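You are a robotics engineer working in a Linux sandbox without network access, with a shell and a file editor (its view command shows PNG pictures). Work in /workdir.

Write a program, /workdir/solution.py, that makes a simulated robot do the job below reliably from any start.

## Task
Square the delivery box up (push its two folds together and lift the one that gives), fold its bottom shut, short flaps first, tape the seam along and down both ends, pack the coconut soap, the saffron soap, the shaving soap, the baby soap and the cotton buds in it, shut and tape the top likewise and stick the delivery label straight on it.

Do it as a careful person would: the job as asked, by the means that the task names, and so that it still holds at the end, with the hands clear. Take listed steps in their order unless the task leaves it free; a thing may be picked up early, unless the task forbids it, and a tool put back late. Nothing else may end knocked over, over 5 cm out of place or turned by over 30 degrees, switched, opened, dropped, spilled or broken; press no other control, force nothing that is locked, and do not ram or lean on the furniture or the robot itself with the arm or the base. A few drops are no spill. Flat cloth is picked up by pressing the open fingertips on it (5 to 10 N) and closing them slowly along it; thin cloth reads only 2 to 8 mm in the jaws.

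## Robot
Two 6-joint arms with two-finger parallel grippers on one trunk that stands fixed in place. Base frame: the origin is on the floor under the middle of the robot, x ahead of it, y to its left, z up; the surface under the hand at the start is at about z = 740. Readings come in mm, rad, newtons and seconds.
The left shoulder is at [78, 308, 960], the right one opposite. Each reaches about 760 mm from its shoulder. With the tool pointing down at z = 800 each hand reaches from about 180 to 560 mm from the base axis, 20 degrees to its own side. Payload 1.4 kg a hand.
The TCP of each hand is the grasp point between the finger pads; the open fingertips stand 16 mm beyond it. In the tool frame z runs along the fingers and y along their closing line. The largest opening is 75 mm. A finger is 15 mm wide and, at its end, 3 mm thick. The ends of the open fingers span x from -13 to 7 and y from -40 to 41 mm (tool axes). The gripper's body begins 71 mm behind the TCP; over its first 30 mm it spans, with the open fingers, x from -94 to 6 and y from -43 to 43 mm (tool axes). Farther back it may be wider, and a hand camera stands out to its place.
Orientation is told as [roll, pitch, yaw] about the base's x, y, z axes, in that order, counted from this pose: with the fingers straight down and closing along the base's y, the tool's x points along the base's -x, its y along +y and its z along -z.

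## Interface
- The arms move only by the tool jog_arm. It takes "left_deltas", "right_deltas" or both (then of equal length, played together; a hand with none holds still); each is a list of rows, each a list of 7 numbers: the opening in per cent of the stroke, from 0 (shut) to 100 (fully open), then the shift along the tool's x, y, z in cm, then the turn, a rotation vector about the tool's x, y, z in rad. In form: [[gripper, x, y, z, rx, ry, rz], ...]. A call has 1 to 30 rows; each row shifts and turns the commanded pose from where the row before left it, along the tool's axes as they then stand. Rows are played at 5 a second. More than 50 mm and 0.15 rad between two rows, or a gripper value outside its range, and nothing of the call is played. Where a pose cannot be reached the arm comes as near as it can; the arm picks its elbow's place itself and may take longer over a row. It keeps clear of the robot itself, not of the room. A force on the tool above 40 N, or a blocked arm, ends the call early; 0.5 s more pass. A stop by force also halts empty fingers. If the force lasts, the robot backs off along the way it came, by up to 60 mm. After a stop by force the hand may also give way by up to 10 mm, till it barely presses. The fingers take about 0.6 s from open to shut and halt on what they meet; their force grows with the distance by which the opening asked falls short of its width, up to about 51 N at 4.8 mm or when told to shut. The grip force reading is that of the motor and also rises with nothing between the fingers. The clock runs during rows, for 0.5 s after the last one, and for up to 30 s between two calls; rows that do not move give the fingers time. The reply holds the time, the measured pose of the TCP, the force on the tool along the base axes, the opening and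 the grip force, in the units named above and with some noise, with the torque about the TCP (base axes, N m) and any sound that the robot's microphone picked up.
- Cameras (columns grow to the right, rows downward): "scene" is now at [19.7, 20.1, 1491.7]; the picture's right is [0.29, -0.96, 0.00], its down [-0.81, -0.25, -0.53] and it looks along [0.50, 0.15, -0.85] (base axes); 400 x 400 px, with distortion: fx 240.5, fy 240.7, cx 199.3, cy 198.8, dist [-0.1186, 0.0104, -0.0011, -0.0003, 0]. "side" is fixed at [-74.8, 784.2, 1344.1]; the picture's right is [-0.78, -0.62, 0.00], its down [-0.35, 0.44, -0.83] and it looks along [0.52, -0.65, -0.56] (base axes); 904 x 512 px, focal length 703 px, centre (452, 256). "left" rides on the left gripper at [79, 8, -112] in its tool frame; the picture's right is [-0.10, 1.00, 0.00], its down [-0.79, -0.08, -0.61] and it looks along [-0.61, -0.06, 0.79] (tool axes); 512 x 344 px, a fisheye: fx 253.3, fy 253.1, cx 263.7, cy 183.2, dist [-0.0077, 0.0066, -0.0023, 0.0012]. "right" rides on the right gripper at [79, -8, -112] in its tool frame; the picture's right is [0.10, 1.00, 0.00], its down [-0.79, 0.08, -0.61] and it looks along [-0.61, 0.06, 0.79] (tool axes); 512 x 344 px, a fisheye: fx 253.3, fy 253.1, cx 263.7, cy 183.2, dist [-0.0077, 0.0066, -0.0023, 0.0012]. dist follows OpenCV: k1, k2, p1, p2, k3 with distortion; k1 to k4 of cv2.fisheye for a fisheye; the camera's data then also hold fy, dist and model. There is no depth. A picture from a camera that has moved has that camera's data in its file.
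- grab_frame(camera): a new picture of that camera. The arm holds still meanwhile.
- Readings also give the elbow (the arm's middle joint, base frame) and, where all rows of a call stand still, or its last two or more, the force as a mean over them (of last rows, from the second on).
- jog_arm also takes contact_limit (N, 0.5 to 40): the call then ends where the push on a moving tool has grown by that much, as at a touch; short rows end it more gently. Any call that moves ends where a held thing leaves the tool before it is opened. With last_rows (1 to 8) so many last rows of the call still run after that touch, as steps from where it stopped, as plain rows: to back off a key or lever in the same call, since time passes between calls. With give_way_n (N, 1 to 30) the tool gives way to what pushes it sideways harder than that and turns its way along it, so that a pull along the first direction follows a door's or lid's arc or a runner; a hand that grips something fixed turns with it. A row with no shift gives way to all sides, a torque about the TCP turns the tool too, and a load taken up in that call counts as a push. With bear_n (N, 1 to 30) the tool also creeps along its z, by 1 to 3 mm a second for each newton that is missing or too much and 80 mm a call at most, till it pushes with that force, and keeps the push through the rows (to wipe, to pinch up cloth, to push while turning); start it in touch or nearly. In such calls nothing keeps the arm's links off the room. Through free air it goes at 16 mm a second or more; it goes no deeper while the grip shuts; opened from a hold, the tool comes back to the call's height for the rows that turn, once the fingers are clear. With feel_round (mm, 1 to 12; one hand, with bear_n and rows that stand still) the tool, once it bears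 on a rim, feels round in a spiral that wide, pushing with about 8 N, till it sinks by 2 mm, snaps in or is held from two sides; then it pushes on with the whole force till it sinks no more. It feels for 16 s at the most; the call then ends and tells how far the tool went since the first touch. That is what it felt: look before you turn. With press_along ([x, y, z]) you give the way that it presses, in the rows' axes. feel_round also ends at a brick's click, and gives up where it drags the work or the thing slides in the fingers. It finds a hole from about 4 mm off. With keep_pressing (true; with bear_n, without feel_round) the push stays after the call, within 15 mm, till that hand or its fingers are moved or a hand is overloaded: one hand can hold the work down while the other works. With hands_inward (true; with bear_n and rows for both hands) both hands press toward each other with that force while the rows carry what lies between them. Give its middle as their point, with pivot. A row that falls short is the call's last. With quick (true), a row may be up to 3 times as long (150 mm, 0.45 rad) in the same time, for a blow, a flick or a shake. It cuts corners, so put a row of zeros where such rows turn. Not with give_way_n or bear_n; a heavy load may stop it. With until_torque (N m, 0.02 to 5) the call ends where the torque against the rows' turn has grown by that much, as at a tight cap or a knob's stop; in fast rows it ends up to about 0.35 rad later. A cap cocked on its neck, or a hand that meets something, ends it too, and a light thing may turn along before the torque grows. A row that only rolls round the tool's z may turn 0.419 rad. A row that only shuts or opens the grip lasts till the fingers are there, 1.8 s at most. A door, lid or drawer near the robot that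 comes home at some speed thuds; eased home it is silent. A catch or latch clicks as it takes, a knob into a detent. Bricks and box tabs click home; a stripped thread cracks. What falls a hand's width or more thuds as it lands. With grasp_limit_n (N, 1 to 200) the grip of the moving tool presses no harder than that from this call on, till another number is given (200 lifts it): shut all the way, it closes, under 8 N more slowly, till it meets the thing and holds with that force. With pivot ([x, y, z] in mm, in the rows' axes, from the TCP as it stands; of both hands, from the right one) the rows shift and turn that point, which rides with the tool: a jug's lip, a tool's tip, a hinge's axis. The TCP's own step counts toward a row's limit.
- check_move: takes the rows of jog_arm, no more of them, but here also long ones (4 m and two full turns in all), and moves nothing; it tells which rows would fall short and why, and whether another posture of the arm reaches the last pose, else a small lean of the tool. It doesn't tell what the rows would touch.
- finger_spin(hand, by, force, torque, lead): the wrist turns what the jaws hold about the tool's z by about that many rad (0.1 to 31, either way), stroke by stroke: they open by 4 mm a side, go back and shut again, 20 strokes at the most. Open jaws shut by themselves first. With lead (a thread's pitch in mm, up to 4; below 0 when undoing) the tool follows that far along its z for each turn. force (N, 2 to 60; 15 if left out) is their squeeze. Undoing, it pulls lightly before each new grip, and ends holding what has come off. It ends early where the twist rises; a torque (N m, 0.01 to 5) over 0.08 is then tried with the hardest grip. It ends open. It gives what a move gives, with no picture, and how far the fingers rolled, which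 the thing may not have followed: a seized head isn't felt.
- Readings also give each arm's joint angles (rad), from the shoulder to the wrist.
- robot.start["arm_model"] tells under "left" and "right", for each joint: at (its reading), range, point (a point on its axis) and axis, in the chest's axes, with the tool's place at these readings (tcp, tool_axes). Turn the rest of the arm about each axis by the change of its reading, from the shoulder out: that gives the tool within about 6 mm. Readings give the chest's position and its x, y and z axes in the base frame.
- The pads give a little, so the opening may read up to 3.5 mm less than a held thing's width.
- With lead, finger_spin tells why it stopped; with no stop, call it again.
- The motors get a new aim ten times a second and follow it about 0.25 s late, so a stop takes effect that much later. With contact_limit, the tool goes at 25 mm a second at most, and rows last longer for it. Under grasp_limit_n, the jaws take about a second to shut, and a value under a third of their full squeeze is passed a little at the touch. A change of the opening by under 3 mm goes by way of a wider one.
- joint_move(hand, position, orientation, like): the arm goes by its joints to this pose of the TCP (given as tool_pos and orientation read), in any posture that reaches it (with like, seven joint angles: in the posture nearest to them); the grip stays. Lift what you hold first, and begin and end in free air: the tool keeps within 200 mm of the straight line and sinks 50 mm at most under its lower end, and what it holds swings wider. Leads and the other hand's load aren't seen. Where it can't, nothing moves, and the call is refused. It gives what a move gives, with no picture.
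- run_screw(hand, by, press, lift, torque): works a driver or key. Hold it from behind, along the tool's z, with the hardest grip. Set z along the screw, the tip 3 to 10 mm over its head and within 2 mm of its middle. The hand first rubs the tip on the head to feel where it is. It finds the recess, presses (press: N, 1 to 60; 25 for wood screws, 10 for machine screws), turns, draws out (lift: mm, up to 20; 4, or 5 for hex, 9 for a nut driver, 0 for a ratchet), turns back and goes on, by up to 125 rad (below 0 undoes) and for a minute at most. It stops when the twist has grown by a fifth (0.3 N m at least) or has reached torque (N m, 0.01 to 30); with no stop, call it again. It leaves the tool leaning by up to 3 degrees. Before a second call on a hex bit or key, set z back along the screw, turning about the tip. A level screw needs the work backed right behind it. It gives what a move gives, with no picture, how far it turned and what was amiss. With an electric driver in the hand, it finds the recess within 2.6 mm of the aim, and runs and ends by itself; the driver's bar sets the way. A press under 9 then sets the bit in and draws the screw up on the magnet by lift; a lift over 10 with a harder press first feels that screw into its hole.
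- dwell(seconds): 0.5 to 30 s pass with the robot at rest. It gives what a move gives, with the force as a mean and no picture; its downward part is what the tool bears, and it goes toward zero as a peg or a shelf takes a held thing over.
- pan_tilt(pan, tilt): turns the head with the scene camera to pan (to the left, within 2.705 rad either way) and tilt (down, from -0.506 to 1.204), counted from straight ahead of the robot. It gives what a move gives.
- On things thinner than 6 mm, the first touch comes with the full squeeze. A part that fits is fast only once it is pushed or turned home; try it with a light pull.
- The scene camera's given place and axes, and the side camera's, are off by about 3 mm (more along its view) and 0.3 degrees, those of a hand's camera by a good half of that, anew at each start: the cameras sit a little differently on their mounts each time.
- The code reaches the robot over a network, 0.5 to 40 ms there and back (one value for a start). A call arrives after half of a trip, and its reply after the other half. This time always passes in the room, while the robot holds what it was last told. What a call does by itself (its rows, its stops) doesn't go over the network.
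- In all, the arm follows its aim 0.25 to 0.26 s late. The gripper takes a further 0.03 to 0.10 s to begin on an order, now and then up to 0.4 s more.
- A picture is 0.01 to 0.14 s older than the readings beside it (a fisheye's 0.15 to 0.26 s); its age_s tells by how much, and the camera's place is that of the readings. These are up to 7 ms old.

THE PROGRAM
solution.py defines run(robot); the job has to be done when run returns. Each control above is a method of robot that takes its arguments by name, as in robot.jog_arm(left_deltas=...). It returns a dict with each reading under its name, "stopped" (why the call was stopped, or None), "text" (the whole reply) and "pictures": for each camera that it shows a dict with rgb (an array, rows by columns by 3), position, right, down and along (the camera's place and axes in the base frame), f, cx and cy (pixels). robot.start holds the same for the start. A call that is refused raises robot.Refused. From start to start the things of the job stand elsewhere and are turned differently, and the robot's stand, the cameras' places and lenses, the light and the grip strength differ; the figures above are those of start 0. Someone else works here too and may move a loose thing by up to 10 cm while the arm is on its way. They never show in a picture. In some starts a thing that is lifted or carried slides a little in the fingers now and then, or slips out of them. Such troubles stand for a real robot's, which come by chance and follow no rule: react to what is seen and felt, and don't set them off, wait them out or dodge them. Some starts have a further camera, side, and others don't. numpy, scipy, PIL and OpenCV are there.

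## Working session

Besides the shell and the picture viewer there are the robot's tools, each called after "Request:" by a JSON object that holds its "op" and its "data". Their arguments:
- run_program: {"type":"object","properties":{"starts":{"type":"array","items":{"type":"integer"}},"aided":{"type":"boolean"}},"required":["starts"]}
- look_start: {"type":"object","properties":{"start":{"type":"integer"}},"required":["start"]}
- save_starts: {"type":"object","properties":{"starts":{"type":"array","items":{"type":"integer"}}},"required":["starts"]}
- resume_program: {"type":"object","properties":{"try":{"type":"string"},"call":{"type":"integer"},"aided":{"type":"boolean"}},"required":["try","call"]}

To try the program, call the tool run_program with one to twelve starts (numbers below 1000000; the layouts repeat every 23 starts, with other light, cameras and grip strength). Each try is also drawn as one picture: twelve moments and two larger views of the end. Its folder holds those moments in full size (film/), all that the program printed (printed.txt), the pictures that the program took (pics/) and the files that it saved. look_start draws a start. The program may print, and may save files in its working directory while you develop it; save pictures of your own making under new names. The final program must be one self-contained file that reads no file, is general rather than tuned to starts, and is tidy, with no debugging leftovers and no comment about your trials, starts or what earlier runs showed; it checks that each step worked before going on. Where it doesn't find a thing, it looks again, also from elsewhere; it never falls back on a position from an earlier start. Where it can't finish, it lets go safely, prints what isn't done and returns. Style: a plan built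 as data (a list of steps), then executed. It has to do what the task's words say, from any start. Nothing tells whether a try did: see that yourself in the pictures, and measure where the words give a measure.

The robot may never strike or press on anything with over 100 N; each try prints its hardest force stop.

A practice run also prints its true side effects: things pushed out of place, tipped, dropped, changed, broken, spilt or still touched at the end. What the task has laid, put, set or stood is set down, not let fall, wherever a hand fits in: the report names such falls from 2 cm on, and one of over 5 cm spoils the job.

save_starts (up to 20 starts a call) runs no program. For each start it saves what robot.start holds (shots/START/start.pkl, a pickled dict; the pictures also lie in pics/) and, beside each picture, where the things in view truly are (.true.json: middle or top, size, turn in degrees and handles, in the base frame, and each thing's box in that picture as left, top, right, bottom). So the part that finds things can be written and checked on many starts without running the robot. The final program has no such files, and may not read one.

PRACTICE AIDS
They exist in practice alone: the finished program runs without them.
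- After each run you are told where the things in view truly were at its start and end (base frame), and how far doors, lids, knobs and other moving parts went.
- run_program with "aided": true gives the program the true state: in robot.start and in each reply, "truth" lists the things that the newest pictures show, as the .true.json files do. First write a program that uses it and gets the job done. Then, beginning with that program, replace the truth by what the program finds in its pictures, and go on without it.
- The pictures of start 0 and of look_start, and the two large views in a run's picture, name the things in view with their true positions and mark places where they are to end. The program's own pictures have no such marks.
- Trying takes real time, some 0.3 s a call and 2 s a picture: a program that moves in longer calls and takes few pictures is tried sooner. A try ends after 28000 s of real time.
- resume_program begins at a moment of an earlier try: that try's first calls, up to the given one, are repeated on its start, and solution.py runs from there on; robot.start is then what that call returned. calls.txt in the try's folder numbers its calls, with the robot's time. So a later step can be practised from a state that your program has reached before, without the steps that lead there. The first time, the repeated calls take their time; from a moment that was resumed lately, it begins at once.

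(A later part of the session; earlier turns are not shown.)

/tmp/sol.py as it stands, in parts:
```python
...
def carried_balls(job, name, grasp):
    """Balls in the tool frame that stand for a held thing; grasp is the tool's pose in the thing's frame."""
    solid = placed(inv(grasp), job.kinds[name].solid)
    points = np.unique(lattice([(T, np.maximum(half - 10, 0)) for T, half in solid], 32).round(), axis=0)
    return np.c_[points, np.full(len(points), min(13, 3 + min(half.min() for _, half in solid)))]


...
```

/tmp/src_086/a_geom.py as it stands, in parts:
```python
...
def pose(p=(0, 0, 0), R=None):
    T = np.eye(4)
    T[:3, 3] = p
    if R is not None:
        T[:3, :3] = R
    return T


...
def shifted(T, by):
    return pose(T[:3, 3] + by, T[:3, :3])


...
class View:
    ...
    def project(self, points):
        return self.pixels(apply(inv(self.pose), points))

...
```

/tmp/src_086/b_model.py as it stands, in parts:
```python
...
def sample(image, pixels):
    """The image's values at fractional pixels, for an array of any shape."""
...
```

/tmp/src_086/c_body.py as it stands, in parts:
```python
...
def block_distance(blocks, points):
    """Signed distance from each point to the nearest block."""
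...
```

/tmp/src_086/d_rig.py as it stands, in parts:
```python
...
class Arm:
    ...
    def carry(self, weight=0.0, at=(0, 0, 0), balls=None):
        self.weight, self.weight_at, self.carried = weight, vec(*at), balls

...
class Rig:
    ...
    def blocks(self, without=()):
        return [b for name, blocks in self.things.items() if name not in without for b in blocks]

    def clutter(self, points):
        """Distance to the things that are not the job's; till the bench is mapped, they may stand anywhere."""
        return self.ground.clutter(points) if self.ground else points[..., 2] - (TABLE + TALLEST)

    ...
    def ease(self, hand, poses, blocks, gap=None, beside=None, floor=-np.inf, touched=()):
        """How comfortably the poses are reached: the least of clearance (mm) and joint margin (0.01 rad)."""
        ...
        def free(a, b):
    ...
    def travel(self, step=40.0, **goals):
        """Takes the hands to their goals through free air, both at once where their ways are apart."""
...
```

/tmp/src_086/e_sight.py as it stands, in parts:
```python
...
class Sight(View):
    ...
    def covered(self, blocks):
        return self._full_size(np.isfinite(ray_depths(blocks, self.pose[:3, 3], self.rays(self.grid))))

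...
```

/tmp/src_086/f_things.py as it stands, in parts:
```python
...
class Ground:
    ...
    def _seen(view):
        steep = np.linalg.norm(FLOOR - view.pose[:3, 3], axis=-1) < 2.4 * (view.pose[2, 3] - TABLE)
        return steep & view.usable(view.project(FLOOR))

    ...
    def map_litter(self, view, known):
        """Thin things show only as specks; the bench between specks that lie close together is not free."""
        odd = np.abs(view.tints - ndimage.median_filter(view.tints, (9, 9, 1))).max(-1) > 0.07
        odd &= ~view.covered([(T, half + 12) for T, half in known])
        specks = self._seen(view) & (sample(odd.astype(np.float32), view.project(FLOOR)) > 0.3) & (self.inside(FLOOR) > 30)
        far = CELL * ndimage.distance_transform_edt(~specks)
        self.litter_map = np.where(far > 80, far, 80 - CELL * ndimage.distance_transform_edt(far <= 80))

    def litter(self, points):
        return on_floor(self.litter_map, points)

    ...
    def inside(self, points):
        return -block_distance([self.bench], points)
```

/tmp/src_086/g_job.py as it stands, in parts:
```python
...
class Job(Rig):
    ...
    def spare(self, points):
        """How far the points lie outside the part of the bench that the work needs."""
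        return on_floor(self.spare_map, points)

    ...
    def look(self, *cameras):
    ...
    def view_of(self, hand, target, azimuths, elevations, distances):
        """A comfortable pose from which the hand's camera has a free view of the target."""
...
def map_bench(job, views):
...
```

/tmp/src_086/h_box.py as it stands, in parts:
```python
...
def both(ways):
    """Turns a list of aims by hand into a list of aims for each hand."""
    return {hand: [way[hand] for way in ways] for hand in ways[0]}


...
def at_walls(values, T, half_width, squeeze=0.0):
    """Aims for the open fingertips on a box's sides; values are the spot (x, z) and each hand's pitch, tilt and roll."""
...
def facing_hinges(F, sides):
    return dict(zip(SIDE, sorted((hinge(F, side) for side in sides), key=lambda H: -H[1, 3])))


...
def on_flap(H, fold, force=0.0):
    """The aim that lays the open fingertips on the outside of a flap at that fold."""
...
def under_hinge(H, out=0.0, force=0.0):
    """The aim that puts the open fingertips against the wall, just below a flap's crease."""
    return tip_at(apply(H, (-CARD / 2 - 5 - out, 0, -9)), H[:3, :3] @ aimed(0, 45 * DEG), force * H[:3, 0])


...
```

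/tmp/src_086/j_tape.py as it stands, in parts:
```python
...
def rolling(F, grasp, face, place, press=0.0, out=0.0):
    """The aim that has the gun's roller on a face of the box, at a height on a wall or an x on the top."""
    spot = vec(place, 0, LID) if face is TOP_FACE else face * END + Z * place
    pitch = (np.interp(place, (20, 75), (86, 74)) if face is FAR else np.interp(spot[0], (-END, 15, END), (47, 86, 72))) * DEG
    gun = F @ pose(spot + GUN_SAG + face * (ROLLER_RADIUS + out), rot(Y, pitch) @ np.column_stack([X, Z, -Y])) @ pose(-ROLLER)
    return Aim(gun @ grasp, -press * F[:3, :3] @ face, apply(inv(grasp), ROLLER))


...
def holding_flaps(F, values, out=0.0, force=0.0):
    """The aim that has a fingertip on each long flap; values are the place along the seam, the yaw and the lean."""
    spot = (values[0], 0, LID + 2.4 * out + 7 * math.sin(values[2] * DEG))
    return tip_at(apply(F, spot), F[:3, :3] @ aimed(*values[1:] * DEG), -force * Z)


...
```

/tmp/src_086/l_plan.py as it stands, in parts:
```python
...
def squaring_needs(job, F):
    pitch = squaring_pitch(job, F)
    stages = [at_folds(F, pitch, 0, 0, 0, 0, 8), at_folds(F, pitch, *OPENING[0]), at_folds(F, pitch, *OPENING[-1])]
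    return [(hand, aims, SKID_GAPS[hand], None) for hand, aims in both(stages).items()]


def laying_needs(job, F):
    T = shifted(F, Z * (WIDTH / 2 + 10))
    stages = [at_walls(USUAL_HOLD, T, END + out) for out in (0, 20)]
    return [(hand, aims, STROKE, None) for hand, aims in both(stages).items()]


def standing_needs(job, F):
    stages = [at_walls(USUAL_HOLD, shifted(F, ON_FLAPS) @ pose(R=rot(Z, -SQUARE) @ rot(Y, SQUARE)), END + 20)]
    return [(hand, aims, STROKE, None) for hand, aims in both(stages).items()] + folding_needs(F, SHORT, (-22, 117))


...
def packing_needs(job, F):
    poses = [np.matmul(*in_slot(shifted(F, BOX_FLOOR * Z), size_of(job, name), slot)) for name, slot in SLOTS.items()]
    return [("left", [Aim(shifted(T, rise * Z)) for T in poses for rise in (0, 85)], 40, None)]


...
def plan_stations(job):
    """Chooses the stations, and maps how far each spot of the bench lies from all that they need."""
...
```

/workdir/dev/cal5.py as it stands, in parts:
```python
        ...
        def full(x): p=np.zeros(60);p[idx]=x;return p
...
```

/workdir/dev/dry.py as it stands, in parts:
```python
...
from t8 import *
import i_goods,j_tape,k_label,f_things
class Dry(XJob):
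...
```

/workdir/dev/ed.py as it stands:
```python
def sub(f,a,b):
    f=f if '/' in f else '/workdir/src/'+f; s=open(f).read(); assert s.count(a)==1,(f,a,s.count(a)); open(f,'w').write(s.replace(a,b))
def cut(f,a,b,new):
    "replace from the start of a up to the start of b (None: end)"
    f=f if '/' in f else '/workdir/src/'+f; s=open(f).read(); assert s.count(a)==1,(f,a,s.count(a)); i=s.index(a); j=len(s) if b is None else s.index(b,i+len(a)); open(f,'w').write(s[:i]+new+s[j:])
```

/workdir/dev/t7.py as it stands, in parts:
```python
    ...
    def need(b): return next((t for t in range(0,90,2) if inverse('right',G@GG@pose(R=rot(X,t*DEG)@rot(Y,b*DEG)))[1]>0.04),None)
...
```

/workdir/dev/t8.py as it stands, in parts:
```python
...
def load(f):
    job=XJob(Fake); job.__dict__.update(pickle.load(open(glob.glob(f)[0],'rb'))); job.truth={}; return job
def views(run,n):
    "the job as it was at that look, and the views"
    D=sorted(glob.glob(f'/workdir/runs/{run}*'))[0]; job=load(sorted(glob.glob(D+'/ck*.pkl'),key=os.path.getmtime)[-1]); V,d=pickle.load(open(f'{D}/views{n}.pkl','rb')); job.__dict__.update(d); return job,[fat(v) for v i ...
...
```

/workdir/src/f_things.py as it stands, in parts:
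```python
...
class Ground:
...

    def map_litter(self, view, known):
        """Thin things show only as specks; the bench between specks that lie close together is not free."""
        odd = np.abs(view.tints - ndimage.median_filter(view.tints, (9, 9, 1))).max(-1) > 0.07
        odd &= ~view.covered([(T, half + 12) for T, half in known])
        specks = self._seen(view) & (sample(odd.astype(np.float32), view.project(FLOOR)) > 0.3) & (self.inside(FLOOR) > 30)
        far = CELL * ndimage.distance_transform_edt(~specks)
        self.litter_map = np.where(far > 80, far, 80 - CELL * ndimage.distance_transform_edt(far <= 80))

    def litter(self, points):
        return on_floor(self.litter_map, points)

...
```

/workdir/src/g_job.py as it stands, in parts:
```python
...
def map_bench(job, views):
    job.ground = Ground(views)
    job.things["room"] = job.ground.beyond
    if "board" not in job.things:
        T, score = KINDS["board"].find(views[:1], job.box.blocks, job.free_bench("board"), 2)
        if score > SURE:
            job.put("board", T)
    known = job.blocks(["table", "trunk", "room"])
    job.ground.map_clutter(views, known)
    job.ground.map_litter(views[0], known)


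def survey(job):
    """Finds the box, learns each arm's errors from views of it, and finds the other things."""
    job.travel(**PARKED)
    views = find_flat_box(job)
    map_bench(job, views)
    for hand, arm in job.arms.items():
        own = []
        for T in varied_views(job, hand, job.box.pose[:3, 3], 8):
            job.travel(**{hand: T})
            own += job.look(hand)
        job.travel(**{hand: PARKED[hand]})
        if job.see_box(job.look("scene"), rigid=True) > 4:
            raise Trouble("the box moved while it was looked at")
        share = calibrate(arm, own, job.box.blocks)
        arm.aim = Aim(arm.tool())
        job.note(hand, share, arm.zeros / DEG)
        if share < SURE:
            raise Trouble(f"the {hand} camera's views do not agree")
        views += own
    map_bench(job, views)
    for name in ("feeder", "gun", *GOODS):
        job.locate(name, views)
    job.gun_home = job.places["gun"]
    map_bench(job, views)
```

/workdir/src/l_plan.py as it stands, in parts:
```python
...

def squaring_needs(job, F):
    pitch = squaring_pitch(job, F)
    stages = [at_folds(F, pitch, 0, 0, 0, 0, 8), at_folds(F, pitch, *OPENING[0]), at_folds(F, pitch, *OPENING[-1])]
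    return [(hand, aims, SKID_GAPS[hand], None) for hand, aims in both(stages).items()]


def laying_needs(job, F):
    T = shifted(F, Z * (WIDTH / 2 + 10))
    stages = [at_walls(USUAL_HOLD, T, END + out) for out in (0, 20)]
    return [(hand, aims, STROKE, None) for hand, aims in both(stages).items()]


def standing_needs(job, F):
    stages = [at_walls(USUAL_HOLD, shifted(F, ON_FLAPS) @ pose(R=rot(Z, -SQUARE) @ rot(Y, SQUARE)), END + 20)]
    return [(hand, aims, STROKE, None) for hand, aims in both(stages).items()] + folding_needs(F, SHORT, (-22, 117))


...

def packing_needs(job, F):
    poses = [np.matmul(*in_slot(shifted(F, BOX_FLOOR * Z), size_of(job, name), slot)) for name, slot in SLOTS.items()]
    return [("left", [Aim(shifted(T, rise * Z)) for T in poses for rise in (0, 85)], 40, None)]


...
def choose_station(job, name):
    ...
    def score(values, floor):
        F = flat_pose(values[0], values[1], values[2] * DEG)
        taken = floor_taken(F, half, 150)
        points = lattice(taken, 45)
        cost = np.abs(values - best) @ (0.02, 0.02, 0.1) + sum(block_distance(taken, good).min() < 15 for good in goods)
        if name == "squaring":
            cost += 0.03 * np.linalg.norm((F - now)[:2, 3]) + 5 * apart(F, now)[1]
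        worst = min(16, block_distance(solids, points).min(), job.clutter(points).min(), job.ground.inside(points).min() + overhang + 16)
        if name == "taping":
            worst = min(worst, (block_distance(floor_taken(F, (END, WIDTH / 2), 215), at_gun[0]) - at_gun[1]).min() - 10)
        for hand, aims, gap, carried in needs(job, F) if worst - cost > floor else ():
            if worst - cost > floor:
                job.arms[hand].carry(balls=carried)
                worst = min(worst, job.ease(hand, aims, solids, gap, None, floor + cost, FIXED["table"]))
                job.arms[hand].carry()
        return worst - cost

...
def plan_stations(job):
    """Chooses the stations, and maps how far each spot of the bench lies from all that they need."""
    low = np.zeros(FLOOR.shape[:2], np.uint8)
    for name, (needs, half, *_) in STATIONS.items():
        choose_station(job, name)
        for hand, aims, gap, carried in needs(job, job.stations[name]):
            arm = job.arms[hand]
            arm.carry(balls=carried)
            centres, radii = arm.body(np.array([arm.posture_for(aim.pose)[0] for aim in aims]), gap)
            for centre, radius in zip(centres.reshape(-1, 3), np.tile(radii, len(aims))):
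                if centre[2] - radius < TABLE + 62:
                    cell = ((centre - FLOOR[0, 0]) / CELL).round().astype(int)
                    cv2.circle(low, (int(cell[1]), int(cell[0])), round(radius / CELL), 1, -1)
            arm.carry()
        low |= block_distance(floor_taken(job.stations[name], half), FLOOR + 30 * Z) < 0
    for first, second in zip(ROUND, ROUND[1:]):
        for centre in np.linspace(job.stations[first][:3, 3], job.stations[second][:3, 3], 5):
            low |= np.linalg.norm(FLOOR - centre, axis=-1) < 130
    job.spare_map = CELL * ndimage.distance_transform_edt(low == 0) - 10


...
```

View /workdir/view/a.jpg

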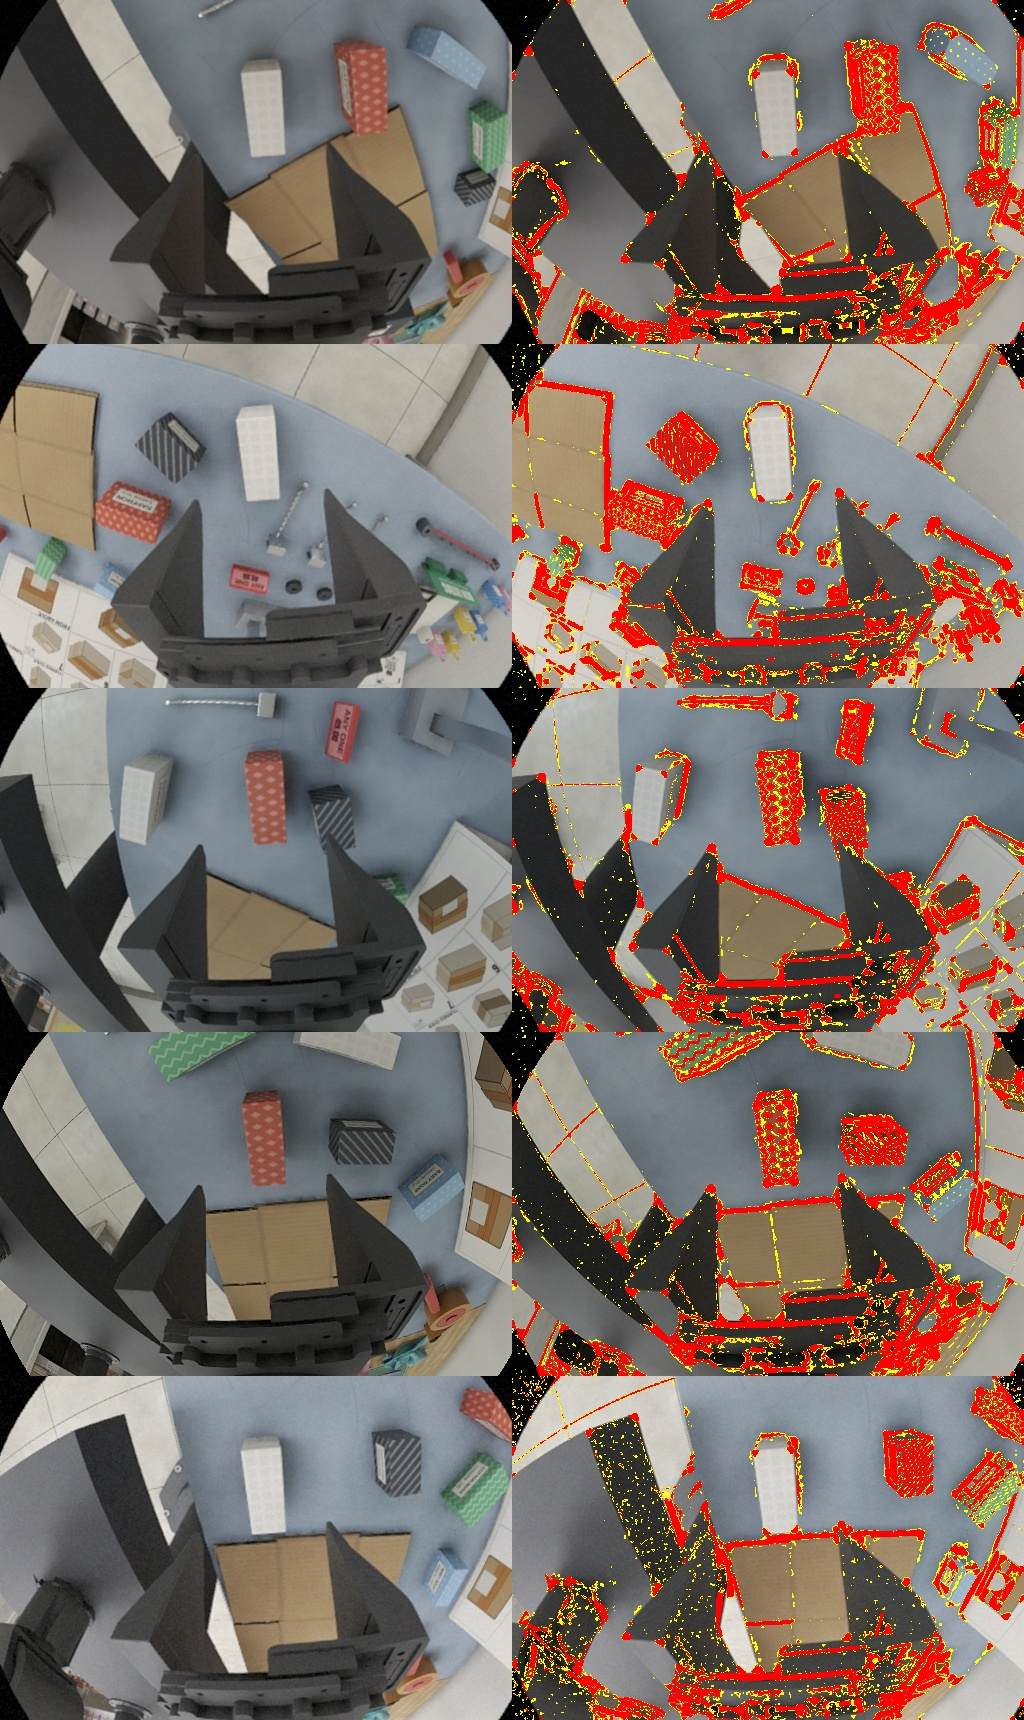

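```bash
cd /workdir; cat src/h_box.py
```

```text
from g_job import *

# ----------------------------------------------------------------------------------------------
# Squaring, moving and turning the box
# ----------------------------------------------------------------------------------------------

SQUARE = 90 * DEG
# The angle in the folds, the front wall's slope (both in degrees), the squeeze, and the height above the bench.
OPENING = ((10, 0, 23, 0), (20, 0, 20, 0), (30, 2, 14, 0), (45, 7, 9, 0), (60, 15, 7, 0), (75, 25, 5, 0),
           (90, 35, 4, 0), (105, 45, 4, 0), (120, 56, 4, 0), (138, 69, 6, 0))
LAYING_DOWN = ((130, 60, 3, 11), (122, 45, 2, 11), (115, 30, 1.5, 9), (108, 16, 1, 5), (100, 5, 1, 3), (95, 0, 0.5, 3),
               (90, 0, 0, 3))
# A flat box opens only when pushed right on its creases: with these openings, the outer fingertips resting on the
# bench hold the inner ones at that height.
SKID_GAPS = {"left": 0, "right": 23}
USUAL_HOLD = (10, 25, 71, 58, -1, 56, 48, -1)


def both(ways):
    """Turns a list of aims by hand into a list of aims for each hand."""
    return {hand: [way[hand] for way in ways] for hand in ways[0]}


def at_folds(F, pitch, corner, slope, squeeze=0.0, lift=0.0, out=0.0, down=0.0, gaps=SKID_GAPS):
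    """Aims that put the edge of each hand's inner fingertip on a fold of the box, which lies round the x axis of F."""
    left = LENGTH * vec(0, math.cos(slope * DEG), math.sin(slope * DEG))
    right = WIDTH * vec(0, -math.cos((corner - slope) * DEG), math.sin((corner - slope) * DEG))
    foot = vec(0, -(left + right)[1] / 2, TABLE - F[2, 3] + 3.2 + lift + 7 * math.sin(pitch))
    aims = {}
    for (hand, s), fold, least in zip(SIDE.items(), (left, right), (21, 15)):
        tilt = np.interp(fold[2] + corner / 3, (6, 28, 150), (least, 23, 45)) * DEG
        R = rot(X, -s * tilt) @ aimed(0, max(pitch, np.interp(fold[2], (100, 200), (0, 0.2))))
        edge = TIP - s * (gaps[hand] / 2 + 3) * Y
        aims[hand] = Aim(pose(apply(F, foot + fold + s * out * Y), F[:3, :3] @ R) @ pose(-edge),
                         F[:3, :3] @ unit(right - left) * s * squeeze - down * Z, edge)
    return aims


def squaring_pitch(job, F):
    """The least forward lean of the hands with which they reach the folds all the way."""
    for pitch in np.arange(0, 31, 5) * DEG:
        ways = [at_folds(F, pitch, *stage) for stage in (OPENING[0], OPENING[-1], LAYING_DOWN[-1])]
        if all(job.arms[hand].posture_for(aim.pose)[1] > 0.15 for way in ways for hand, aim in way.items()):
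            break
    return pitch


def slide_flat_box(job, goal):
    """Presses on the flat box with both hands and slides it to the goal."""
    def pressing(values, F, height=0.0, force=0.0):
        return {hand: tip_at(apply(F, (x, y * s, TABLE - F[2, 3] + 13 + height)), F[:3, :3] @ aimed(0, lean * DEG), -force * Z)
                for (hand, s), (x, y, lean) in zip(SIDE.items(), np.reshape(values, (2, 3)))}

    def score(values, floor):
        ways = both([pressing(values, F, 25) for F in (start, goal)])
        return min(job.ease(hand, aims, job.blocks(["box"]), 40, floor=floor) for hand, aims in ways.items())

    for _ in range(4):
        start = job.box.frame()
        goal = pose((*goal[:2, 3], start[2, 3]), goal[:3, :3])
        if max(vec(*apart(start, goal)) / (8, 3 * DEG)) < 1:
            return
        values = best_choice(score, (-45, 85, 0) * 2, (45, 140, 40) * 2, [(0, 115, 10) * 2], 200, 20)[1]
        job.open_to(left=40, right=40)
        job.travel(**pressing(values, start, 25))
        job.follow(6, **both([pressing(values, start), pressing(values, start, 0, 6)]))
        job.follow(8, 0.04, **both([pressing(values, blend(start, goal, s), 0, 6) for s in (0.25, 0.5, 0.75, 1)]))
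        job.feel(**pressing(values, goal, 0, 6))
        job.follow(**both([pressing(values, goal), pressing(values, goal, 30)]))
        job.put_box(job.box.changed(goal @ inv(start)))
        job.see_box(rigid=True)
    raise Trouble("the flat box does not slide")


def square_up(job, goal):
    """Pushes the two folds together, bends them well past square so that they stay, and lays the tube down."""
    F = job.box.frame()
    pitch, corner = squaring_pitch(job, F), (job.box.corner if job.box.corner > 6 * DEG else FLAT) / DEG
    gaps = {**SKID_GAPS, "right": SKID_GAPS["right"] + (0, 5, -4)[job.failures % 3]}

    def aims(*stage, **options):
        return at_folds(F, pitch, *stage, gaps=gaps, **options)

    def held_apart():
        """How much farther apart the fingertips are than they should be."""
        tips, wanted = zip(*((arm.tip(), apply(arm.aim.pose, TIP)) for arm in job.arms.values()))
        return math.dist(*tips) - math.dist(*wanted)

    job.open_to(**gaps)
    job.travel(**aims(corner, 0, 0, 25, out=7))
    job.arrive(4, **aims(corner, 0, 0, 8 * (corner < 6), out=7))
    if corner < 6:
        job.follow(4, **both([aims(corner, 0, out=7), aims(corner, 0, out=7, down=3)]))
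        job.follow(4, **aims(corner, 0, 8, down=3))
        job.note("squeeze", pitch / DEG, [-arm.shortfall() for arm in job.arms.values()])
        if held_apart() < -12:
            raise Trouble("a fingertip slid over its fold")
        job.follow(**both([aims(corner, 0, 14, down=2), aims(corner, 0, 18)]))
    for angle, slope, squeeze, lift in [stage for stage in OPENING[:-1] if stage[0] > corner]:
        for force in np.linspace(squeeze, min(25, squeeze + 10), 3):
            job.follow(8, 0.04, **aims(angle, slope, force, lift))
            job.note("|", angle, held_apart())
            if held_apart() < 3:
                break
        if not -34 < held_apart() < 9:
            job.follow(8, 0.04, **both([aims(corner, 0, min(8, squeeze)), aims(corner, 0)]))
            raise Trouble("the folds did not give")
    job.follow(8, 0.04, **aims(*OPENING[-1]))
    job.wait(20)
    job.follow(8, 0.04, **aims(*OPENING[-1][:3], 12))
    F = flat_pose(*goal[:2, 3], heading(goal[:3, 0]), F[2, 3])
    pitch = squaring_pitch(job, F)
    job.follow(8, 0.04, **aims(*OPENING[-1][:3], 12))
    job.follow(8, 0.04, **both([aims(*stage) for stage in LAYING_DOWN] + [aims(90, 0, 0, 12, out=25)]))
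    job.put_box(Box(F @ LYING, SQUARE))


def at_walls(values, T, half_width, squeeze=0.0):
    """Aims for the open fingertips on a box's sides; values are the spot (x, z) and each hand's pitch, tilt and roll."""
    aims = {}
    for (hand, s), (pitch, tilt, roll) in zip(SIDE.items(), (values[2:5], values[5:])):
        R = rot(Y, -pitch * DEG) @ rot(X, -s * tilt * DEG) @ aimed(0, 0, math.copysign(SQUARE, roll))
        spot = vec(values[0], s * (half_width + 7 * math.cos(tilt * DEG)), values[1])
        aims[hand] = tip_at(apply(T, spot), T[:3, :3] @ R, -s * squeeze * T[:3, 1])
    return aims


def tip_forward(job, goal):
    """Holds the box between both hands and rolls it a quarter turn away from the robot, onto the goal."""
    box, blocks = job.box, job.blocks(["box"])
    F = box.frame()
    spots = apply(inv(F), corners(box.blocks))
    start, half = F @ pose((spots.min(0) + spots.max(0)) / 2), np.ptp(spots, axis=0) / 2
    wall = min((LENGTH / 2, WIDTH / 2), key=lambda inner: abs(inner - half[1])) + CARD
    end = flat_pose(*goal[:2, 3], wrap(heading(goal[:3, 0]), SQUARE)) @ pose(R=rot(Y, SQUARE))

    def midway(share, lift=0.0):
        T = blend(start, end, share)
        return shifted(T, Z * (TABLE + lift - corners([(T, half)])[:, 2].min()))

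    def holding(values, T, out=0.0, squeeze=0.0):
        return at_walls(values, T, wall + out, squeeze)

    def score(values, floor):
        worst = 25
        for T, out in stages:
            for hand, aim in holding(values, T, out).items():
                if worst > floor:
                    worst = min(worst, job.ease(hand, [aim], blocks, STROKE, None, floor, [(T, half)]))
        return worst - np.hypot(*values[:2]) / 10

    stages = [(midway(0, 8), 20), (midway(1, 8), 20), (midway(0), 0), (midway(1), 0), (midway(0.5, 12), 0)]
    ease, values = best_choice(score, (-25, -25) + (-20, 35, -1) * 2, (25, 25) + (110, 70, 1) * 2,
                               [USUAL_HOLD] + [(0, 0, 55, 55, a, 55, 55, b) for a in (-1, 1) for b in (-1, 1)], 700, 20)
    job.note("tip", ease, values)
    if ease < 0:
        raise Trouble("the hands have no room to turn the box")
    job.open_to(left=STROKE, right=STROKE)
    job.travel(**holding(values, midway(0, 5), 20))
    job.follow(6, **both([holding(values, midway(0)), holding(values, midway(0), 0, 6)]))
    job.follow(12, **both([holding(values, midway(share, 12), 0, 6) for share in np.linspace(0, 1, 13)]))
    job.follow(6, **both([holding(values, midway(1), 0, 6), holding(values, midway(1)), holding(values, midway(1, 5), 20)]))
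    job.put_box(box.changed(midway(1) @ inv(start)))


def hinge(F, side):
    """The crease of an upper flap, its x inward; the short flaps are the even sides."""
    inner, wall = (WIDTH, "front") if side % 2 else (LENGTH, "right")
    return F @ pose(R=rot(Z, side * SQUARE)) @ pose((-(inner + CARD) / 2, 0, HALF_HEIGHT[wall]))


def pinching(along, lean, roll, fold=0.0):
    """The tool's pose on a flap's rim, counted from the flap's hinge."""
    return pose(R=rot(Y, fold)) @ pose((0, along, 58), rot(X, lean * DEG) @ aimed(0, 0, math.copysign(SQUARE, roll)))


def best_pinch(job, hand, side, frames):
    """The easiest pinch on the flap at that side for taking the box through the frames."""
    blocks, fold = job.blocks(["box"]), job.box.flaps[job.box.flap_at(hinge(frames[0], side))]

    def score(values, floor):
        poses = [hinge(F, side) @ pinching(*values, fold) for F in frames]
        poses += [poses[0] @ pose((0, 0, -40)), poses[-1] @ pose((0, 0, -40))]
        return min(30, job.ease(hand, poses, blocks, 40, floor=floor)) - abs(values[0]) / 10 - 10 * abs(fold)

    ease, values = best_choice(score, (-25, -60, -1), (25, 60, 1), [(0, 0, -1), (0, 0, 1)], 70, 28)
    return ease, hinge(HERE, side) @ pinching(*values, fold)


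def pinch(job, **poses):
    """Shuts the fingers on the flaps at these poses."""
    job.open_to(**dict.fromkeys(poses, 40))
    job.travel(**{hand: T @ pose((0, 0, -42)) for hand, T in poses.items()})
    job.arrive(**poses)
    job.grip(**dict.fromkeys(poses, 0))
    if not all(1.0 < job.arms[hand].gap < 6 for hand in poses):
        raise Trouble("the fingers missed the flap")


def unpinch(job, *hands):
    job.grip(**dict.fromkeys(hands, 30))
    job.follow(**{hand: job.arms[hand].aim.pose @ pose((0, 0, -42)) for hand in hands})


def swing_box(job, goal, front_toward=None):
    """Takes the standing box by a long flap and brings its seam onto the goal's x axis, or else half way there."""
    box, start, options = job.box, job.box.frame(), []
    for share in (1, 0.5):
        for half_turns in (0, 1) if max(options, default=[0], key=merit)[0] < 5 else ():
            end = flat_pose(*goal[:2, 3], heading(goal[:3, 0]) + half_turns * math.pi, start[2, 3])
            front = -(end @ inv(start) @ box.pose)[:3, 1]
            if apart(start, end)[1] < 115 * DEG if front_toward is None else front @ front_toward > 0:
                frames = [blend(start, end, share * s) for s in (0, 0.5, 1)]
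                options += [(*best_pinch(job, hand, side, frames), hand, frames) for hand in SIDE for side in LONG]
    ease, grasp, hand, frames = max(options, key=merit)
    end = frames[-1]
    job.note("swing", [round(option[0]) for option in options], hand)
    if ease < 0:
        raise Trouble("no hand reaches a flap to turn the box by")
    job.make_way(hand, [F @ grasp @ pose((0, 0, back)) for F in frames for back in (0, -42)])
    pinch(job, **{hand: start @ grasp})
    lift = 3 if job.packed else 14
    job.follow(12, 0.07, **{hand: [shifted(blend(start, end, s), Z * lift) @ grasp for s in np.linspace(0, 1, 10)]})
    job.arrive(**{hand: end @ grasp})
    job.put_box(box.changed(end @ inv(start)))
    unpinch(job, hand)


def true_up(job):
    """Takes the standing tube by two facing flaps and shifts them till its corners are square."""
    box = job.box
    true = box.changed(corner=SQUARE + (SQUARE - box.corner) / 4)
    F = box.frame()
    sides = sorted(range(4), key=lambda side: -hinge(F, side)[1, 3])[::3]
    starts, ends = {}, {}
    for hand, side in zip(SIDE, sides):
        wall = box.flap_at(hinge(F, side))[0]
        ends[hand] = F @ best_pinch(job, hand, side, [F])[1]
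        starts[hand] = box.parts[wall][0] @ inv(box.changed(corner=SQUARE).parts[wall][0]) @ ends[hand]
        ends[hand] = true.parts[wall][0] @ inv(box.parts[wall][0]) @ starts[hand]
    pinch(job, **starts)
    job.follow(4, 0.03, **ends)
    job.arrive(**ends)
    job.wait(2)
    job.put_box(box.changed(corner=SQUARE))
    unpinch(job, *SIDE)


def bring_box(job, goal, front_toward=None):
    """Sees to it that the standing box is square and on the goal."""
    for _ in range(6):
        F = job.box.frame(heading(goal[:3, 0]))
        if np.linalg.norm((F - goal)[:2, 3]) > 15 or apart(F, goal)[1] > 6 * DEG:
            swing_box(job, goal, front_toward)
        elif abs(job.box.corner - SQUARE) > 4 * DEG and max(job.box.flaps.values()) < 20 * DEG:
            true_up(job)
        else:
            return F
        see_flaps(job)
    raise Trouble("the box does not stand as it should")


# ----------------------------------------------------------------------------------------------
# Folding the flaps
# ----------------------------------------------------------------------------------------------

SHORT, LONG = (0, 2), (1, 3)
JAMMED = 11.0
SHUT_FINGERS = hand_balls(0)[:2 * len(FINGER_BALLS)]


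def see_flaps(job):
    """Looks at the box; returns the upper flaps' folds in degrees, the short flaps' and the long flaps'."""
    end = job.box.upper_end
    job.see_box(loose=[(wall, end) for wall in WALLS if job.box.flaps[wall, end] < SQUARE])
    return [vec(*(job.box.flaps[wall, end] for wall in pair)) / DEG for pair in (WALLS[1::2], WALLS[::2])]


def facing_hinges(F, sides):
    return dict(zip(SIDE, sorted((hinge(F, side) for side in sides), key=lambda H: -H[1, 3])))


def flap_normal(H, fold):
    return H[:3, :3] @ rot(Y, fold * DEG) @ X


def on_flap(H, fold, force=0.0):
    """The aim that lays the open fingertips on the outside of a flap at that fold."""
    R = H[:3, :3] @ aimed(0, np.interp(fold, (0, 90, 141), (60, 45, 36)) * DEG)
    normal, along = flap_normal(H, fold), flap_normal(H, fold - 90)
    balls = (SHUT_FINGERS[:, :3] - TIP) @ R.T
    depth = (balls @ normal + SHUT_FINGERS[:, 3])[balls @ along + 52 < FLAP + 3].max()
    return tip_at(H[:3, 3] + along * 52 - normal * (depth + CARD / 2), R, normal * force)


def under_hinge(H, out=0.0, force=0.0):
    """The aim that puts the open fingertips against the wall, just below a flap's crease."""
    return tip_at(apply(H, (-CARD / 2 - 5 - out, 0, -9)), H[:3, :3] @ aimed(0, 45 * DEG), force * H[:3, 0])


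def fold_flaps(job, hinges, deepest, hardest, seconds, rest, backing=None):
    """Folds flaps and holds them till their creases set. The pushes cancel: a hand folds the facing flap or backs the wall."""
    def aims(fold):
        found = {hand: on_flap(hinges[hand], fold, force) for hand, force in forces.items()}
        if backing:
            found[backing] = under_hinge(hinges[backing], max(0, -fold), sum(forces.values()) * math.cos(fold * DEG))
        return found

    forces = {hand: 0.0 for hand in SIDE if hand != backing}
    flaps = {hand: job.box.flap_at(hinges[hand]) for hand in forces}
    job.open_to(left=50, right=50)
    job.travel(**aims(-22))
    for fold in np.linspace(0, deepest, round(deepest / 13) + 1):
        job.follow(6, **aims(fold))
        for hand, flap in flaps.items():
            touching = fold > job.box.flaps[flap] / DEG - 6
            forces[hand] = np.clip(job.arms[hand].push() @ flap_normal(hinges[hand], fold), 3 * touching, hardest)
    short = max(job.arms[hand].shortfall() @ flap_normal(hinges[hand], deepest) for hand in flaps)
    job.note("short by", short, forces)
    if short < JAMMED:
        job.wait(seconds)
    forces = dict.fromkeys(forces, 0.0)
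    job.follow(8, **both([aims(fold) for fold in np.linspace(deepest - 25, -15 if backing else 25, 4)]))
    job.put_box(job.box.changed(flaps=dict.fromkeys(flaps.values(), rest * DEG)))
    if short >= JAMMED:
        raise Trouble("the flaps jam")


def trap_short_flaps(job, F):
    """Presses both short flaps down with one hand while the other folds a long flap over them."""
    blocks, options = job.blocks(["box"]), []

    def folding(H, end, values, fold):
        return H @ pinching(88 * end, -end * values[0], values[1], fold * DEG)

    def pressing(H, values, height, force=0.0):
        spot = (WIDTH + CARD - values[3], 0, height + 7 * math.sin(values[2] * DEG) - 2)
        return tip_at(apply(H, spot), H[:3, :3] @ aimed(math.pi, values[2] * DEG), -force * Z)

    def score(values, floor):
        worst = job.ease(helper.hand, [pressing(H, values, 0), pressing(H, values, 30)], blocks, STROKE, floor=floor)
        if worst <= floor:
            return worst
        facing = [block(H, (WIDTH + 1, -100, -100), (WIDTH + 6, 100, FLAP)), block(H, (0, -103, -100), (WIDTH, 103, -2))]
        worst = min(worst, 15 + job.ease(helper.hand, [pressing(H, values, 0)], facing[:1], STROKE))
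        beside = helper.body(helper.posture_for(pressing(H, values, 0).pose)[0], STROKE)
        poses = [folding(H, end, values, fold) for fold in (0, 35, 70)]
        return min(worst, job.ease(hand, poses, blocks, 30, beside, floor, facing))

    for hand in SIDE:
        for H in (hinge(F, side) for side in LONG):
            helper, end = job.other(hand), np.sign(H[:3, 1] @ (arm_base(hand) - F[:3, 3]))
            options.append((*best_choice(score, (30, -1, 10, 35), (90, 1, 35, 62), tries=150), hand, helper.hand, H, end))
    ease, values, hand, helper, H, end = max(options, key=merit)
    job.note("trap", [round(option[0]) for option in options], values)
    if ease < 0:
        raise Trouble("the hands have no room to hold the short flaps down")
    job.open_to(**{helper: STROKE})
    job.travel(**{helper: pressing(H, values, 35)})
    job.follow(6, **{helper: pressing(H, values, -4, 8)})
    pinch(job, **{hand: folding(H, end, values, job.box.flaps[job.box.flap_at(H)] / DEG)})
    for fold in range(10, 71, 10):
        job.feel(**{hand: folding(H, end, values, fold)})
    job.wait(12)
    job.follow(**{hand: [folding(H, end, values, fold) for fold in (60, 50, 40)]})
    trapped = {job.box.flap_at(hinge(F, side)): 85 * DEG for side in SHORT}
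    job.put_box(job.box.changed(flaps={job.box.flap_at(H): 38 * DEG, **trapped}))
    job.grip(**{hand: 20})
    job.follow(**{hand: job.arms[hand].aim.pose @ pose((0, 0, -45)), helper: pressing(H, values, 35)})
```

```bash
cd /workdir; cat dev/ed.py; cat > /tmp/e1.py <<'EOF'
from ed import *
f='l_plan'
sub(f,'def squaring_needs(job, F):','def squaring_needs(job, F, _):')
sub(f,'def laying_needs(job, F):','def laying_needs(job, F, _):')
sub(f,'def packing_needs(job, F):','def packing_needs(job, F, _):')
cut(f,'def standing_needs','def packing_needs','''def standing_needs(job, F, height):
    stages = [at_walls(USUAL_HOLD, shifted(F, ON_FLAPS) @ pose(R=rot(Z, -SQUARE) @ rot(Y, SQUARE)), END + 20)]
    needs = [(hand, aims, STROKE, None) for hand, aims in both(stages).items()]
    return needs + folding_needs(shifted(F, height), SHORT, (-22, 117))


def folding_needs(F, sides, folds):
    return [(hand, [on_flap(H, fold) for fold in folds], 50, None) for hand, H in facing_hinges(F, sides).items()]


def taping_needs(job, F, height):
    F = shifted(F, height)
    spots = ((FAR, WALL_LOW, 0, 9), (FAR, LID + 20, 0, 10), (NEAR, 105, 0, 30), (NEAR, WALL_LOW, 0, 25))
    needs = [("right", [rolling(F, GUN_GRASP, *spot) for spot in spots], 24, carried_balls(job, "gun", GUN_GRASP)),
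             ("left", [holding_flaps(F, vec(-55, -10, 30), 0, FLAP_PRESS)], 30, None)]
    needs += [(hand, [under_hinge(H, 22)], 50, None) for hand, H in facing_hinges(F, LONG).items()]
    return needs + folding_needs(F, LONG, (-22, 90))


''')
sub(f,'''        for hand, aims, gap, carried in needs(job, F) if worst - cost > floor else ():
            if worst - cost > floor:
                job.arms[hand].carry(balls=carried)
                worst = min(worst, job.ease(hand, aims, solids, gap, None, floor + cost, FIXED["table"]))
                job.arms[hand].carry()
''','''        for height in (ON_BOTTOM, ON_FLAPS):
            for hand, aims, gap, carried in needs(job, F, height) if worst - cost > floor else ():
                if worst - cost > floor:
                    job.arms[hand].carry(balls=carried)
                    worst = min(worst, job.ease(hand, aims, solids, gap, None, floor + cost, FIXED["table"]))
                    job.arms[hand].carry()
''')
sub(f,'from all that they need."""','from all that they need till the box is packed."""')
sub(f,'in needs(job, job.stations[name]):','in needs(job, job.stations[name], ON_FLAPS):')
f='f_things'
cut(f,'    def map_litter','    def litter(','''    def map_litter(self, views, known):
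        """Thin things show as specks in the nearest view; the bench between specks that lie close together is not free."""
        specks, nearest = False, np.inf
        for view in views:
            coded = np.clip(128 + 80 * view.tints, 0, 255).astype(np.uint8)
            odd = cv2.absdiff(coded, cv2.medianBlur(coded, 15 if view.camera in SIDE else 9)).max(-1) > 8
            behind = ndimage.maximum_filter(view.covered([(T, half + 7) for T, half in known]) | view.hidden, 7)
            odd, behind = (sample(mask.astype(np.float32), view.project(FLOOR)) > 0.2 for mask in (odd, behind))
            distance = np.where(self._seen(view) & ~behind, np.linalg.norm(FLOOR - view.pose[:3, 3], axis=-1), np.inf)
            specks, nearest = np.where(distance < nearest, odd, specks), np.minimum(nearest, distance)
        far = CELL * ndimage.distance_transform_edt(~(specks & (self.inside(FLOOR) > 25)))
        self.litter_map = np.where(far > 50, far, 50 - CELL * ndimage.distance_transform_edt(far <= 50))

''')
f='g_job'
sub(f,'map_litter(views[0], known)','map_litter(views, known)')
sub(f,'''        views += own
    map_bench(job, views)
''','''        views += own
    map_bench(job, views)
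    for spot in ((-90, 310, 0), (130, 290, 0)):
        job.travel(left=job.view_of("left", job.box.pose[:3, 3] + spot, (90, 270), (62, 88), (270, 360)))
        views += job.look("left")
    job.travel(left=PARKED["left"])
    map_bench(job, views)
''')
EOF
dev/py /tmp/e1.py
cat > dev/pk.py <<'EOF'
import sys; from t8 import *
def allviews(run,st,upto):
    ns=sorted(int(f.split('views')[1][:-4]) for f in glob.glob(f'/workdir/runs/{run}_start{st}/views*.pkl'))
    return [fat(v) for n in ns if n<=upto for v in pickle.load(open(f'/workdir/runs/{run}_start{st}/views{n}.pkl','rb'))[0]]
def topdown(job,v,s=2.0):
    xs,ys=np.arange(850,150,-s),np.arange(700,-450,-s)
    P=np.dstack([*np.meshgrid(xs,ys,indexing='ij'),np.full((len(xs),len(ys)),TABLE)])
    im=sample(v.rgb,v.project(P)).copy(); im=(255*(im/255.)**.7).astype(np.uint8)
    def cont(m,c):
        cs,_=cv2.findContours(m.astype(np.uint8),cv2.RETR_LIST,cv2.CHAIN_APPROX_NONE); cv2.drawContours(im,cs,-1,c,1)
    cont(job.spare(P)>0,(255,0,0)); cont(job.clutter(P+12*Z)>14,(255,255,0)); cont(job.ground.litter(P)>8,(0,255,255)); cont(job.ground.inside(P)>15,(0,255,0))
    for n in GOODS: cont(block_distance(job.things[n],P+10*Z)<0,(255,0,255))
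    return im
if __name__=='__main__':
    ims=[]
    for st in sys.argv[2:]:
        job=load(f'/workdir/runs/{sys.argv[1]}_start{st}/ck1.pkl'); job.note=lambda *a:0; V=allviews(sys.argv[1],st,job.n+4)
        job.ground.map_litter(V,job.blocks(["table", "trunk", "room"])); plan_stations(job); ims.append(topdown(job,V[0]))
    cv2.imwrite('/workdir/view/a.jpg',np.vstack([np.hstack(ims[i:i+2]) for i in range(0,len(ims),2)])[...,::-1])
EOF
time dev/py dev/pk.py 086 9 7 5 2 21 22
```

```text
def sub(f,a,b):
    f=f if '/' in f else '/workdir/src/'+f; s=open(f).read(); assert s.count(a)==1,(f,a,s.count(a)); open(f,'w').write(s.replace(a,b))
def cut(f,a,b,new):
    "replace from the start of a up to the start of b (None: end)"
    f=f if '/' in f else '/workdir/src/'+f; s=open(f).read(); assert s.count(a)==1,(f,a,s.count(a)); i=s.index(a); j=len(s) if b is None else s.index(b,i+len(a)); open(f,'w').write(s[:i]+new+s[j:])Traceback (most recent call last):
  File "/tmp/e1.py", line 3, in <module>
    sub(f,'def squaring_needs(job, F):','def squaring_needs(job, F, _):')
    ~~~^^^^^^^^^^^^^^^^^^^^^^^^^^^^^^^^^^^^^^^^^^^^^^^^^^^^^^^^^^^^^^^^^^
  File "/workdir/dev/ed.py", line 2, in sub
    f=f if '/' in f else '/workdir/src/'+f; s=open(f).read(); assert s.count(a)==1,(f,a,s.count(a)); open(f,'w').write(s.replace(a,b))
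                                              ~~~~^^^
FileNotFoundError: [Errno 2] No such file or directory: '/workdir/src/l_plan'
Traceback (most recent call last):
  File "/workdir/dev/pk.py", line 18, in <module>
    job.ground.map_litter(V,job.blocks(["table", "trunk", "room"])); plan_stations(job); ims.append(topdown(job,V[0]))
    ~~~~~~~~~~~~~~~~~~~~~^^^^^^^^^^^^^^^^^^^^^^^^^^^^^^^^^^^^^^^^^^
  File "/workdir/src/f_things.py", line 124, in map_litter
    odd = np.abs(view.tints - ndimage.median_filter(view.tints, (9, 9, 1))).max(-1) > 0.07
                 ^^^^^^^^^^
AttributeError: 'list' object has no attribute 'tints'

real	0m1.121s
user	0m0.841s
sys	0m0.128s
```

View /workdir/view/a.jpg

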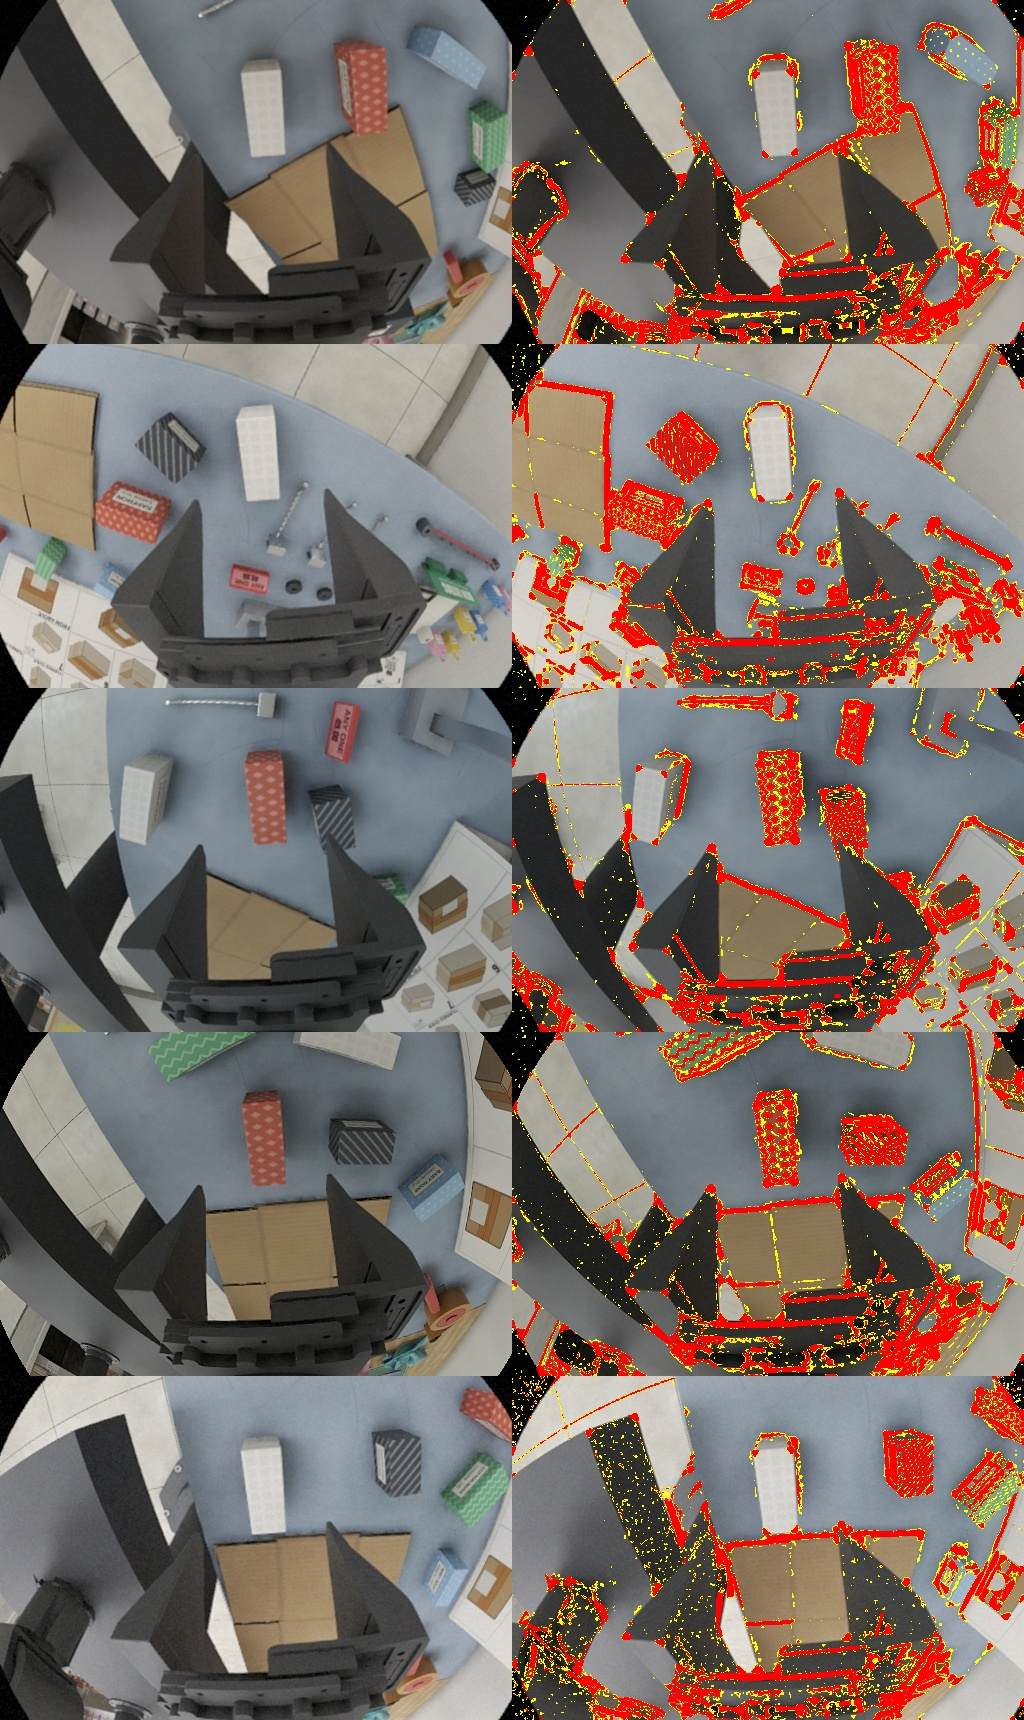

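```bash
cd /workdir; sed -i "s#'/workdir/src/'+f;#'/workdir/src/'+f.replace('.py','')+'.py';#" dev/ed.py; rm view/a.jpg; dev/py /tmp/e1.py && time dev/py dev/pk.py 086 9 7 5 2 21 22
```

```text
real	0m59.305s
user	0m58.065s
sys	0m0.496s
```

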